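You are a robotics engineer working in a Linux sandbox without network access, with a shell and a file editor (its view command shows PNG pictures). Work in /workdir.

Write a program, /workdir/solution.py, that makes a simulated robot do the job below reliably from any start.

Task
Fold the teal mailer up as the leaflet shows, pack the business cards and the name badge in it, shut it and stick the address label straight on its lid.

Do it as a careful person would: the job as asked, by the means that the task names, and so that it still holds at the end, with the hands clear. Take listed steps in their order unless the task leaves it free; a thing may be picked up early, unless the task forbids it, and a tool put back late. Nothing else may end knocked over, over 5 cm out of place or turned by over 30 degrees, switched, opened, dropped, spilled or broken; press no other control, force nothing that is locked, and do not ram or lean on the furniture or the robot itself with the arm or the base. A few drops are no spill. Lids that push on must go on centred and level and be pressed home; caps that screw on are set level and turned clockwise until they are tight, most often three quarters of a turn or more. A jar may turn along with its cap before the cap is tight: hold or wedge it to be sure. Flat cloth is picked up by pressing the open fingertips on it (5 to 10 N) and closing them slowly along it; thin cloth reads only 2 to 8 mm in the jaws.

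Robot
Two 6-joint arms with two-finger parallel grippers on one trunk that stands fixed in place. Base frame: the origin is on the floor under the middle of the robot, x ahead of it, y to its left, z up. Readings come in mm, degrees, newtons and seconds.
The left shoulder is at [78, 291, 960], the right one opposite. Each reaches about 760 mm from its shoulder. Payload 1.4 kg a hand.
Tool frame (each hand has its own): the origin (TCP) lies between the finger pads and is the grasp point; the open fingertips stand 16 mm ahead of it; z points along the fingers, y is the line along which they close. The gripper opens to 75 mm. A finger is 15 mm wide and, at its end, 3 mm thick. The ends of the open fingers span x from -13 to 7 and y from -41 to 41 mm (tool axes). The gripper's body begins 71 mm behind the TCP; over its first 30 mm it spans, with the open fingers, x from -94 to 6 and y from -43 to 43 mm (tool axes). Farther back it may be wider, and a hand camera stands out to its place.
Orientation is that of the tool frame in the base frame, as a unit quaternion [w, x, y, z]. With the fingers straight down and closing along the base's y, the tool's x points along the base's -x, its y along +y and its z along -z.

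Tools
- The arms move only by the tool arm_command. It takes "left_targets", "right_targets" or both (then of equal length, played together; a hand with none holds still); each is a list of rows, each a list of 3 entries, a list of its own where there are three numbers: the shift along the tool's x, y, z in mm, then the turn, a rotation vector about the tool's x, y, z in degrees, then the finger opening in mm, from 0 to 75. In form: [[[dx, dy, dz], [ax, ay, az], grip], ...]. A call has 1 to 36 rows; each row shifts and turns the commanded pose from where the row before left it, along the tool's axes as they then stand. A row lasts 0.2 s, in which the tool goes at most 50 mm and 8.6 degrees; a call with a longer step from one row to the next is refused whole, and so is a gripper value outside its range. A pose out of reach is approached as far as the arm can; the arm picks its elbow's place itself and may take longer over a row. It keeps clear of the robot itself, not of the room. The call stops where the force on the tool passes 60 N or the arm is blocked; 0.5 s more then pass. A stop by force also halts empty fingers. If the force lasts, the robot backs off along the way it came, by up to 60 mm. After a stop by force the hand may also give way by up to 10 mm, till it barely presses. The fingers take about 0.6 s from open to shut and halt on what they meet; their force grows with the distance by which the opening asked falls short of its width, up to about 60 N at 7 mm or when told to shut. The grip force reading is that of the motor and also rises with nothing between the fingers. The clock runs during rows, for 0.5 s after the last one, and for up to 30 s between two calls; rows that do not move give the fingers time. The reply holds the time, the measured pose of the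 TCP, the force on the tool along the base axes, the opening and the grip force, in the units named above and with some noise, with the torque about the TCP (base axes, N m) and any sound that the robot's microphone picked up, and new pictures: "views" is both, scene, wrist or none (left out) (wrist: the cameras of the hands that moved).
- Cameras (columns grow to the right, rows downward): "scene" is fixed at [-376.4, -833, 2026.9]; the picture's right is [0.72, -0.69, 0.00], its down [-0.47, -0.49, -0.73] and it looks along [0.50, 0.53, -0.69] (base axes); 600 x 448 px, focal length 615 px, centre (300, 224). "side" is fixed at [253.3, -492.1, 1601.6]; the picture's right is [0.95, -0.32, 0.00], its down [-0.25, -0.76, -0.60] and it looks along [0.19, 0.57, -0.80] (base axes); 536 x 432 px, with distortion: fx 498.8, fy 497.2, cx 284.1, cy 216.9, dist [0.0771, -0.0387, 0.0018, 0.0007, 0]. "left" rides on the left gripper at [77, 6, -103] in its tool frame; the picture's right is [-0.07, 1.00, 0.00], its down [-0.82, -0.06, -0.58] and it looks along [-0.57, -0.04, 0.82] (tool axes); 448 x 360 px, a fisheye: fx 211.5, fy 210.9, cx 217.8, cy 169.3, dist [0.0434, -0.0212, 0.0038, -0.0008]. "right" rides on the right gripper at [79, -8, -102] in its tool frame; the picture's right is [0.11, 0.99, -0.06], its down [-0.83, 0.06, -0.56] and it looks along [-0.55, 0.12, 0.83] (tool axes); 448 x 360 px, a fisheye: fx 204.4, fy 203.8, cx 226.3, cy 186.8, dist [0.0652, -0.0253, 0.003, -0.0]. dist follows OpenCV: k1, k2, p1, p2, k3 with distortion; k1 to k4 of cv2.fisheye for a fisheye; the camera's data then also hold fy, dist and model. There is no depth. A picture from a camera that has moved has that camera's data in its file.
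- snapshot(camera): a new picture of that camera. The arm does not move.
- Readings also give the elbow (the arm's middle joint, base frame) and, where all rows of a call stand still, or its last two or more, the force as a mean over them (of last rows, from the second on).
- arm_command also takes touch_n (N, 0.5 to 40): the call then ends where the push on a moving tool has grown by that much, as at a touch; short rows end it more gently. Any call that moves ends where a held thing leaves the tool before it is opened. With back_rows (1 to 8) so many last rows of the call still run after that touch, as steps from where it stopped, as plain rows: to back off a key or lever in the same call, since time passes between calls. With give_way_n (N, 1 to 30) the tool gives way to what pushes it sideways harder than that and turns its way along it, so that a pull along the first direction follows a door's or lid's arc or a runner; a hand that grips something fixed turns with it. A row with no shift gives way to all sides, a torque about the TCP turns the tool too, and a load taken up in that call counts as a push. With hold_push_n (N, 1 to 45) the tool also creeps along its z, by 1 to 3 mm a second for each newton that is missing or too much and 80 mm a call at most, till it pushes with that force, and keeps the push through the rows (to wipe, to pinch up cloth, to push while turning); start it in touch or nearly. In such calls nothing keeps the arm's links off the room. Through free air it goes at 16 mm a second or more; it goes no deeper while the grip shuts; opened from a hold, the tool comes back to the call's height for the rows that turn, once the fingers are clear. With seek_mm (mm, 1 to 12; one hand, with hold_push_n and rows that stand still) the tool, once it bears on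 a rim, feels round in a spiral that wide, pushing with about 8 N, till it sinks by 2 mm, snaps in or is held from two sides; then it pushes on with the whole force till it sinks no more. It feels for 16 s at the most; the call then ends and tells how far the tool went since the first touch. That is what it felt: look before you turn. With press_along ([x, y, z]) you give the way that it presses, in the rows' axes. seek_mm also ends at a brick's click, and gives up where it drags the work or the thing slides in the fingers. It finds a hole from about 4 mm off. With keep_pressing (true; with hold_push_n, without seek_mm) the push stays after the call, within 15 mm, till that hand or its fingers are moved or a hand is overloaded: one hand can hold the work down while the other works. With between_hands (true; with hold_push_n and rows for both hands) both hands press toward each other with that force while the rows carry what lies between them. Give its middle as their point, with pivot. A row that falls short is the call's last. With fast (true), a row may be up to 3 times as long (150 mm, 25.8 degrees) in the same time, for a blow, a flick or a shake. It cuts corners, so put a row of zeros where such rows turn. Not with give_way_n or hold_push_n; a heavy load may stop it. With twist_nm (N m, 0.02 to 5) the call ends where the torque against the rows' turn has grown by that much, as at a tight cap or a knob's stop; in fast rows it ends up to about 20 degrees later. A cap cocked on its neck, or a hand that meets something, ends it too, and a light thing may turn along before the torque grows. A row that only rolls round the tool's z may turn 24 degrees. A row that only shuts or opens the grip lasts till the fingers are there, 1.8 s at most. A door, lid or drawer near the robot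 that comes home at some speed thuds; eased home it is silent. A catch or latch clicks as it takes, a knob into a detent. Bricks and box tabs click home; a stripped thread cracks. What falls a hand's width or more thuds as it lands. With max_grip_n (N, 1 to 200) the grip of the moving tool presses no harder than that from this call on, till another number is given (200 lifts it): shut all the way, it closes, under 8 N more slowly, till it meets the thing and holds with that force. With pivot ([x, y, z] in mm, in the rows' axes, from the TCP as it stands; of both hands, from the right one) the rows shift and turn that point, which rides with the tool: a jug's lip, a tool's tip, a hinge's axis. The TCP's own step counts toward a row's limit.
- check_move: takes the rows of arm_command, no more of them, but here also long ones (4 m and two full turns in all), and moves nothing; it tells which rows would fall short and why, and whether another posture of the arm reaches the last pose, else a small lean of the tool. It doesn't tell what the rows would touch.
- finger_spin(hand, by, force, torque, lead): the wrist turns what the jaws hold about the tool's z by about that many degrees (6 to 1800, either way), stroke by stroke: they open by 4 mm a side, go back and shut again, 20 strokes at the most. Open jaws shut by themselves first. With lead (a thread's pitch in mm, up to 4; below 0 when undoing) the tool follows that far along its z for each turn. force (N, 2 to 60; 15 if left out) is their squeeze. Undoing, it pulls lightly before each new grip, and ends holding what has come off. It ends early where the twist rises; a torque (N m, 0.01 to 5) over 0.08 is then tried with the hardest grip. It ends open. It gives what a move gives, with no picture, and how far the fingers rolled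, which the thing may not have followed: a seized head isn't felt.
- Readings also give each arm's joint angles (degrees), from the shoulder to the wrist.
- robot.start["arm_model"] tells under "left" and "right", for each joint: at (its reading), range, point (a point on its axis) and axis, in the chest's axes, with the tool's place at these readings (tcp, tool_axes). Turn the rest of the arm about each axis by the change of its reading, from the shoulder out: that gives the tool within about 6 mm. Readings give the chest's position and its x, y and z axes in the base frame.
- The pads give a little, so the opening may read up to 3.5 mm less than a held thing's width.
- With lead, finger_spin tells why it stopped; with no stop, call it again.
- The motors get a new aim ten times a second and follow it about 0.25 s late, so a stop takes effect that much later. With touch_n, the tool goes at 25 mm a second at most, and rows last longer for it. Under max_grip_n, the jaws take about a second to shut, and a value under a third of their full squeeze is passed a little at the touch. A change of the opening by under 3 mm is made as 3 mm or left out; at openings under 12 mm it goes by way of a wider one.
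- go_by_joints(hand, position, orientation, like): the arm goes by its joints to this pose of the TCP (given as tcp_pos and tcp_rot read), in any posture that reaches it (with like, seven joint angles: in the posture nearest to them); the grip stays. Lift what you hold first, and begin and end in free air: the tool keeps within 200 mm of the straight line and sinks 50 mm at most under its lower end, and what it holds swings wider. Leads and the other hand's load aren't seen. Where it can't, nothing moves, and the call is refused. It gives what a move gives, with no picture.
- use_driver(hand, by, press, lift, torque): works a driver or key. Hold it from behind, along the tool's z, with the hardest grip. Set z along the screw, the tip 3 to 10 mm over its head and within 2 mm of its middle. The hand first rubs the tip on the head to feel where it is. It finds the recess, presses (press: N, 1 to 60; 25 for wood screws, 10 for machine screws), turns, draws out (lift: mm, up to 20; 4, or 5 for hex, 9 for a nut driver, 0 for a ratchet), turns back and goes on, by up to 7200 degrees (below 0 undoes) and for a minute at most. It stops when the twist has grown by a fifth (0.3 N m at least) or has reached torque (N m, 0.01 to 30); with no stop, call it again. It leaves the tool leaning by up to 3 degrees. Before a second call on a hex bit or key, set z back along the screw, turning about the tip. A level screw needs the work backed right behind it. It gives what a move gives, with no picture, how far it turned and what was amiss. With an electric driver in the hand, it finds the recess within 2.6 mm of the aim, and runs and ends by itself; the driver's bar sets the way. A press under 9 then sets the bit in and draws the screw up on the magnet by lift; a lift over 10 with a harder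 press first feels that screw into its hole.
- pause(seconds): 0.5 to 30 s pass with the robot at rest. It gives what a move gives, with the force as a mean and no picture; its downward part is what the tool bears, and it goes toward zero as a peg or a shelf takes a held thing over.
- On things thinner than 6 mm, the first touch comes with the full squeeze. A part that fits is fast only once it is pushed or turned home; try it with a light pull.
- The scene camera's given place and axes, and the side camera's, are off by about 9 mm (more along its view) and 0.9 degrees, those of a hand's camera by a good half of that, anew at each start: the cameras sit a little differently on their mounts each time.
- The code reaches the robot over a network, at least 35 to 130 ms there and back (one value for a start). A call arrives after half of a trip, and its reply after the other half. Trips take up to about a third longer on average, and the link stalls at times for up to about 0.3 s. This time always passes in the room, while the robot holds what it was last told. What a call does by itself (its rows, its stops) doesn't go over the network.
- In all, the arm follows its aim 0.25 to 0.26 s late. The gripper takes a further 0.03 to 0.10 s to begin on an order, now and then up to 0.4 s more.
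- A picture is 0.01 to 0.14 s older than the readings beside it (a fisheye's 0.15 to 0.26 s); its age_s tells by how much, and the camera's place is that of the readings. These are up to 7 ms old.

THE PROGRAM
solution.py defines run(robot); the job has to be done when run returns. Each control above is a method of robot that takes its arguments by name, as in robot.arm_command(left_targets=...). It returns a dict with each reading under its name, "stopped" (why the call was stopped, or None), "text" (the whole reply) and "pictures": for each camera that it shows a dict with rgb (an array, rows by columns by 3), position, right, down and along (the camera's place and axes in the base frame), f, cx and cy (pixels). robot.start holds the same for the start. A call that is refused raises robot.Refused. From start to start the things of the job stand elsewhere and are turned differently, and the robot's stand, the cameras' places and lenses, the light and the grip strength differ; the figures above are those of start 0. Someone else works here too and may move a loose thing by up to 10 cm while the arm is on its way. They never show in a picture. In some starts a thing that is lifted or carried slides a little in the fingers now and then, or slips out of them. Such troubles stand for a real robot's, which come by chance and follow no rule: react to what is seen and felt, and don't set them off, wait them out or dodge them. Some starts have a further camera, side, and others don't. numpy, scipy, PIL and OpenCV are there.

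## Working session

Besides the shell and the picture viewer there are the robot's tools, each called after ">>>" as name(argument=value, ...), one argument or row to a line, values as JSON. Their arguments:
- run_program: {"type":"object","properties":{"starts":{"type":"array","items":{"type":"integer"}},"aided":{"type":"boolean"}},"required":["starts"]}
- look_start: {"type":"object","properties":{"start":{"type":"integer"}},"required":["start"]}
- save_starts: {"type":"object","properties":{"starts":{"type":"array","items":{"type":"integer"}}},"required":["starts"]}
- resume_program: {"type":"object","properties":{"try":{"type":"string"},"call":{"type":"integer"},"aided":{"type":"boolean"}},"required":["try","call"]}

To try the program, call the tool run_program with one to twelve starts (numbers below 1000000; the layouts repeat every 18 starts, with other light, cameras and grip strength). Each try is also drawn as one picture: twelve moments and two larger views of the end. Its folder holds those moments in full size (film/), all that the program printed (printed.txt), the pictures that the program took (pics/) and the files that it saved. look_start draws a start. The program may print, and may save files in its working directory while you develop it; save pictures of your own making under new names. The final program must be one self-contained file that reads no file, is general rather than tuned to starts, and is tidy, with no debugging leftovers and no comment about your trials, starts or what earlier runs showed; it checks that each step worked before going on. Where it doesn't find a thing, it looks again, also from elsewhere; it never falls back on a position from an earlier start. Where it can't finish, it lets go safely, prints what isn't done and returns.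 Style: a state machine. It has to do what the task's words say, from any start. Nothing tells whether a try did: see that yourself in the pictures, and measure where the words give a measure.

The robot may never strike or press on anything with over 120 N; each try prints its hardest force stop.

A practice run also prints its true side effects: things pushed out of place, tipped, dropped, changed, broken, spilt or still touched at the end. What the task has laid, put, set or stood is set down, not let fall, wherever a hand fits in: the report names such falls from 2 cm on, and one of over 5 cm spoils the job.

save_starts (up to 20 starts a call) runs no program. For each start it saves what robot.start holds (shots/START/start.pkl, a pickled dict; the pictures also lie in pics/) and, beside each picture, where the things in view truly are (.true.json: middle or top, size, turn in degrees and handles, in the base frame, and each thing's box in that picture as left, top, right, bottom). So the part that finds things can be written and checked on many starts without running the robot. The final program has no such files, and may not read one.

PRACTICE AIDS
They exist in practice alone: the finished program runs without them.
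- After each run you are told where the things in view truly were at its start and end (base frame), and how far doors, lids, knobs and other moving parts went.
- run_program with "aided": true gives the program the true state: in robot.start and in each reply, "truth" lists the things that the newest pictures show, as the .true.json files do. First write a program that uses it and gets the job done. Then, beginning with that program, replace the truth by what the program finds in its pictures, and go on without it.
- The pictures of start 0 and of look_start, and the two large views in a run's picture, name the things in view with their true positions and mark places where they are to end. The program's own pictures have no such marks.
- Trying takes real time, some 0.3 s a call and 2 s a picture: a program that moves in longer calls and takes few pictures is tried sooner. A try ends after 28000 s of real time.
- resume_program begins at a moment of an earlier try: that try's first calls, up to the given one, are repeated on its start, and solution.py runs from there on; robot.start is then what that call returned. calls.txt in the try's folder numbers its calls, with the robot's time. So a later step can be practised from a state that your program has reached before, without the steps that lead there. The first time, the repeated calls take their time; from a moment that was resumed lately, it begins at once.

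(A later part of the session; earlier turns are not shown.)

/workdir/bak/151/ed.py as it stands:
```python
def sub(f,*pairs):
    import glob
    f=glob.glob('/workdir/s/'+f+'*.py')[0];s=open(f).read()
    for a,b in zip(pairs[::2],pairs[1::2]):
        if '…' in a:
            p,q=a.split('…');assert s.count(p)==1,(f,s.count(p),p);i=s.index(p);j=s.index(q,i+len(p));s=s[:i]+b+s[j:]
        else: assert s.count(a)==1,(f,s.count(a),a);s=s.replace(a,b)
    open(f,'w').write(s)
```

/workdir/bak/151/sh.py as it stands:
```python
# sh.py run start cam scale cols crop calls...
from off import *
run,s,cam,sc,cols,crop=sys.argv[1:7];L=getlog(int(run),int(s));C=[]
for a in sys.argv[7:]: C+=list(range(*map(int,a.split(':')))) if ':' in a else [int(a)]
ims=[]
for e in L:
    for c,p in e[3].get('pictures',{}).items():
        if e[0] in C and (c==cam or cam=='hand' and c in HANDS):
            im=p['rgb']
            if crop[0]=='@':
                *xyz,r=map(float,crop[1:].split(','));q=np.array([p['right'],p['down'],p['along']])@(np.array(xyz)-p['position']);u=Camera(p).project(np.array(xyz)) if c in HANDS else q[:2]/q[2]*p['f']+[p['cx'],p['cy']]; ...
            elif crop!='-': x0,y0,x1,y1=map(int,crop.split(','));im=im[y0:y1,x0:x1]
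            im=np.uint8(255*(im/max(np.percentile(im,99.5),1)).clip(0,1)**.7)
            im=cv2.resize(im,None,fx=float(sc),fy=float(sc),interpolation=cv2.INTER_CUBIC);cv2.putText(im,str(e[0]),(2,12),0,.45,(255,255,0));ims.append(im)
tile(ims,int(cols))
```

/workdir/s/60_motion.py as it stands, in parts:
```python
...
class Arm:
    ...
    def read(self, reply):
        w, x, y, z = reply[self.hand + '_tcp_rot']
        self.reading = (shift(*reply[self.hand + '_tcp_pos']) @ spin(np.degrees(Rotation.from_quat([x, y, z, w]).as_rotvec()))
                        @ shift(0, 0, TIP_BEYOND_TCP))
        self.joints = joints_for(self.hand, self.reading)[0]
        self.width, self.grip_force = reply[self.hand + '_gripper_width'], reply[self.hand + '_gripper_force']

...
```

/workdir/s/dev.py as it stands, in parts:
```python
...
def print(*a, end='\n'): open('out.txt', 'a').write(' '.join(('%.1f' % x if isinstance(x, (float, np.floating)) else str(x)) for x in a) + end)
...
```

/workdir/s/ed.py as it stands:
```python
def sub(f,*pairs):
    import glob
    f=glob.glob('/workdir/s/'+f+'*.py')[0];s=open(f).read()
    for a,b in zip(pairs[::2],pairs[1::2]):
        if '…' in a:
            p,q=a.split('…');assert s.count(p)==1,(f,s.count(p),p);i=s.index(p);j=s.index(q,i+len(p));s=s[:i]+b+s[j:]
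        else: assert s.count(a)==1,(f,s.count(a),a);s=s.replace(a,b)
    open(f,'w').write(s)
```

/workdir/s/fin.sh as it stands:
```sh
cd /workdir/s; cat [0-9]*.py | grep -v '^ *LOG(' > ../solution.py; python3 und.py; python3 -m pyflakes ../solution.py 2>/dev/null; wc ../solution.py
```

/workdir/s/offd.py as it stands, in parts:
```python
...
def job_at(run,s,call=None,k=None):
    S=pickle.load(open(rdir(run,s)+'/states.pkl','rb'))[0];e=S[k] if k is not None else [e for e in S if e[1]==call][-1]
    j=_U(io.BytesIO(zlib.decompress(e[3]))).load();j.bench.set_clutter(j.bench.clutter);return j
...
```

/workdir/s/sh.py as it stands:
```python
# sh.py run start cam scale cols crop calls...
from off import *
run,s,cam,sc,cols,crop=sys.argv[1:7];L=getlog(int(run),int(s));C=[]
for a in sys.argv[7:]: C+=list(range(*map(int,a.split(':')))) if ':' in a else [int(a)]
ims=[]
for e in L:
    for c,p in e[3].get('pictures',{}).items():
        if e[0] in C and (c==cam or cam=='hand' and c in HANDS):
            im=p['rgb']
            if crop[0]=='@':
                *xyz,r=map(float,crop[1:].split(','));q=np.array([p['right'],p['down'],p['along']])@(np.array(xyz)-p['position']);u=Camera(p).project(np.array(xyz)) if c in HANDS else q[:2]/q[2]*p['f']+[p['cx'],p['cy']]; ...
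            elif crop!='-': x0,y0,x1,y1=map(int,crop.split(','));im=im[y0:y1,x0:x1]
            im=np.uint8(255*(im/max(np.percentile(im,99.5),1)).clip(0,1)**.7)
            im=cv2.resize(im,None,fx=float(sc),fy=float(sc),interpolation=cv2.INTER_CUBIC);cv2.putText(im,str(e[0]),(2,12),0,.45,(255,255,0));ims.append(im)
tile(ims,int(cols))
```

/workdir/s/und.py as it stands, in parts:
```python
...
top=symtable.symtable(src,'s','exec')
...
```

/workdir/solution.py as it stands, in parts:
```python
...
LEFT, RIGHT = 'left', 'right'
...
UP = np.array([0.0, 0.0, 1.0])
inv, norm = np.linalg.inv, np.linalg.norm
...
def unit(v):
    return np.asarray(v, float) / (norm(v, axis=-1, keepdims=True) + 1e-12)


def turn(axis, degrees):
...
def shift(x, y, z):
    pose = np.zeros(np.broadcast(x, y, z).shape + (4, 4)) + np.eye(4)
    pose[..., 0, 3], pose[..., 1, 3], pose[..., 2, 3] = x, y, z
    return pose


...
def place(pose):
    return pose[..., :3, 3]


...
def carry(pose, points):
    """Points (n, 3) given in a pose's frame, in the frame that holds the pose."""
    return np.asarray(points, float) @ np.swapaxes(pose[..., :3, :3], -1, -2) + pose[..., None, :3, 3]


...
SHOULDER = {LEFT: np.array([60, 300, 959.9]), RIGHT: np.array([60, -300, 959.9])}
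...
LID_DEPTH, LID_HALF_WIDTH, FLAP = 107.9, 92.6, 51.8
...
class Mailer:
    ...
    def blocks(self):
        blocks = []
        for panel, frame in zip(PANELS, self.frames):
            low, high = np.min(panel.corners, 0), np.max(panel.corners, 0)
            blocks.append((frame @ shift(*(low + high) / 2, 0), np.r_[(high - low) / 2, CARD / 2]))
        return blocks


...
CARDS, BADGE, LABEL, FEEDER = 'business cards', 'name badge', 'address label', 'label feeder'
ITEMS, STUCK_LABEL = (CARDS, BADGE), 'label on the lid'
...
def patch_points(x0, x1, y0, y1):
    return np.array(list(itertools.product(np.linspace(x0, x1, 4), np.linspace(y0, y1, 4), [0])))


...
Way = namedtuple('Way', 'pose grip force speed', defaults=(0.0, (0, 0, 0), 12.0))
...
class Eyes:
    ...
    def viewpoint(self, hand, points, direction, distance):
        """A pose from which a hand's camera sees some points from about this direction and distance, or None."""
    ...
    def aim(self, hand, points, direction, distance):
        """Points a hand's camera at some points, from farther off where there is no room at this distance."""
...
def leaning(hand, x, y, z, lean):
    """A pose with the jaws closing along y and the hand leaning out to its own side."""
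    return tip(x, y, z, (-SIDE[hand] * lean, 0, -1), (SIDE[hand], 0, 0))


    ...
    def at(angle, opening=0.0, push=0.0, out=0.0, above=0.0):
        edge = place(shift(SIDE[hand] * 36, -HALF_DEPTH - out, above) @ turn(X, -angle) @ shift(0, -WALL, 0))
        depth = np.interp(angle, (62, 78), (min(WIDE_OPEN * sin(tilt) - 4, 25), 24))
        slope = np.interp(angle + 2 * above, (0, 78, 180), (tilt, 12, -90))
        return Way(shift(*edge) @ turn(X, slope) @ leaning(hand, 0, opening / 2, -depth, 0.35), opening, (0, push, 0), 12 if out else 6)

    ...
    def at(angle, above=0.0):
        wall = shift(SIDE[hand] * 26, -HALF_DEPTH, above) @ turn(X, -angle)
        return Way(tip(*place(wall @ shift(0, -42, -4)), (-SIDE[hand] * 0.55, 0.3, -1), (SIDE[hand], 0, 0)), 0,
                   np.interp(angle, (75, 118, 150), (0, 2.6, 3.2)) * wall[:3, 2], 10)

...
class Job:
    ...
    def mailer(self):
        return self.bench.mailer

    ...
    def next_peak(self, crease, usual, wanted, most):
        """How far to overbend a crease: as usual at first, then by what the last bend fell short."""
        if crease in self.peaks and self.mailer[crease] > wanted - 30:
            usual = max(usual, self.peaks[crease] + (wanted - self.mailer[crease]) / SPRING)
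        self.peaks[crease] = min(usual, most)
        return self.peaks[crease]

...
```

```bash
cd /workdir/s; python3 sh.py 152 280 right 0.8 4 - 426 428 430 432 434 436 443 445; python3 - <<'E'
exec(open('offd.py').read())
import inspect
j=job_at(152,280,436)
print(open('offd.py').read().split('def view_at')[1][:200])
E
```

```text
(j,L,n,h):
    for e in L:
        if n-8<=e[0]<=n: j.hands.take(e[3]);r=e[3]
    return j.hands[h].view(r['pictures'][h])
```

View /workdir/w/a.png

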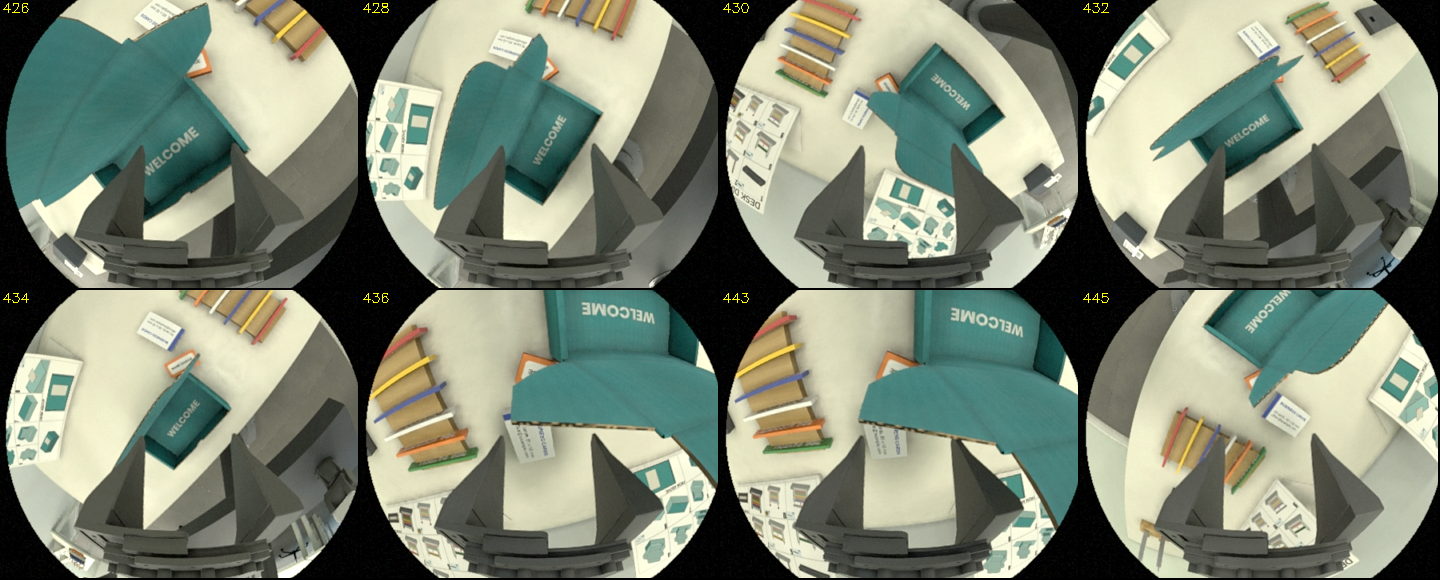

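```bash
cd /workdir/s; grep -n "def blocks" -A8 30_mailer.py; grep -n "def distance_to_block" -A6 10_head.py; grep -n "^def carry" -A5 10_head.py
```

```text
124:    def blocks(self):
125-        blocks = []
126-        for panel, frame in zip(PANELS, self.frames):
127-            low, high = np.min(panel.corners, 0), np.max(panel.corners, 0)
128-            blocks.append((frame @ shift(*(low + high) / 2, 0), np.r_[(high - low) / 2, CARD / 2]))
129-        return blocks
130-
131-
119:def distance_to_block(points, pose, half_size):
120-    beyond = np.abs((points - place(pose)) @ pose[:3, :3]) - half_size
121-    return norm(np.maximum(beyond, 0), axis=-1) + np.minimum(beyond.max(-1), 0)
122-
123-
124-def level_points(xs, ys, height):
125-    return np.stack(np.meshgrid(xs, ys, height, indexing='ij'), -1)[:, :, 0]
94:def carry(pose, points):
95-    """Points (n, 3) given in a pose's frame, in the frame that holds the pose."""
96-    return np.asarray(points, float) @ np.swapaxes(pose[..., :3, :3], -1, -2) + pose[..., None, :3, 3]
97-
98-
99-def nudge(pose, change):
```

```bash
cd /workdir/s; cat > /tmp/e.py <<'E'
from ed import sub
sub('10', '''def level_points(''', '''def screened(points, eyes, panels):
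    """Whether one of these flat blocks stands between an eye and a point: (eyes, points)."""
    hidden = np.zeros((len(eyes), len(points)), bool)
    for pose, half_size in panels:
        a, b = carry(inv(pose), points), carry(inv(pose), eyes)[:, None]
        share = np.abs(a[..., Z:]) / (np.abs(a[..., Z:] - b[..., Z:]) + 1e-9)
        hidden |= (a[..., Z] * b[..., Z] < 0) & (np.abs(a + share * (b - a))[..., :2] < half_size[:2]).all(-1)
    return hidden


def level_points(''')
sub('65', "    def viewpoint(self, hand, points, direction, distance):", "    def viewpoint(self, hand, points, direction, distance, screens=()):",
 '''        costs[(margin < 8)''', '''        costs += 150 * screened(points, place(cameras), screens).mean(1)
        costs[(margin < 8)''',
 "    def aim(self, hand, points, direction, distance):", "    def aim(self, hand, points, direction, distance, screens=()):",
 "direction, farther * distance)", "direction, farther * distance, screens)",
 '''        top = place(self.bench.things[name].pose)[Z]
''', '''        top, screens = place(self.bench.things[name].pose)[Z], self.bench.mailer.blocks() if name in ITEMS else ()
''',
 '''                self.aim(hand, last[None], direction, distance)
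''', '''                self.aim(hand, self.bench.things[name].face(), direction, distance, screens)
''')
sub('42', '''    def corners(self):
''', '''    def face(self):
        """Points spread over its top."""
        return carry(self.pose, self.size * patch_points(-0.5, 0.5, -0.5, 0.5))

    def corners(self):
''')
sub('70', "at(143, 70, 3.4), at(peak, 66, 4.6)]\n", "at(143, 68, 3.4), at(peak, 64, 4.6)]\n    easing = [at(140, 70, 1.8), at(130, 90, 0.8), at(120, 110, 0.4), at(100, 150)]\n",
 "[at(140, 72, 1.8), at(130, 90, 0.8), at(120, 110, 0.4), at(100, 150)] + away", "easing + away",
 "(50, max(flap, 72), 65, 13), (49, 92", "(50, max(flap, 72), 65, 13),\n                   (49, 92",
 '''        return Way(hinge @ shift(*near + above * UP) @ turn(X, tilt) @ leaning(hand, 0, (opening - slack * (radius > FLAP)) / 2, 0, 0.3), opening, speed=7)
''', '''        middle = (opening - slack * (radius > FLAP)) / 2
        return Way(hinge @ shift(*near + above * UP) @ turn(X, tilt) @ leaning(hand, 0, middle, 0, 0.3), opening, speed=7)
''')
sub('80', "self.next_peak('back', 152, 89, 165)", "self.next_peak('back', 151, 89, 165)", "{'back': 40}), 152)", "{'back': 40}), 151)")
E
PYTHONPATH=. python3 /tmp/e.py; python3 - <<'E'
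exec(open('offd.py').read())
import time
for n in (436,507,534):
  j=job_at(152,280,n);t=j.bench.things[BADGE if n!=507 else CARDS];B=j.mailer.blocks();arm=j.hands[RIGHT]
  for scr in ((),B):
    o=[];t0=time.time()
    for k in range(5):
        last=place(t.pose);p=j.eyes.viewpoint(RIGHT,t.face(),UP+0.3*unit(SHOULDER[RIGHT]-last),210,scr);c=place(p@arm.mount)
        o.append('%.2f/%d/%.2f'%(screened(t.face(),c[None],B).mean(),norm(c-last),unit(c-last)[2]))
    print(n,len(scr),*o,'%.2fs'%((time.time()-t0)/5))
E
sh fin.sh; mkdir -p ../bak/153; cp *.py *.sh ../bak/153; cp ../solution.py ../bak/153/solution_final.py
```

```text
436 0 0.81/203/0.95 0.81/211/0.96 0.69/230/0.96 0.81/220/0.97 0.75/206/0.96 0.15s
436 17 0.00/262/0.99 0.00/204/0.96 0.00/214/0.99 0.00/240/0.98 0.00/237/0.98 0.16s
507 0 0.00/218/0.97 0.00/218/0.97 0.00/220/0.97 0.00/218/0.97 0.00/217/0.97 0.15s
507 17 0.00/221/0.97 0.00/225/0.95 0.00/238/0.97 0.00/229/0.96 0.00/221/0.98 0.17s
534 0 0.00/234/0.97 0.00/224/0.97 0.00/232/0.97 0.00/247/0.97 0.00/228/0.97 0.15s
534 17 0.00/235/0.97 0.00/246/0.96 0.00/230/0.96 0.00/231/0.96 0.00/225/0.97 0.16s
  2666  16364 139042 ../solution.py
```

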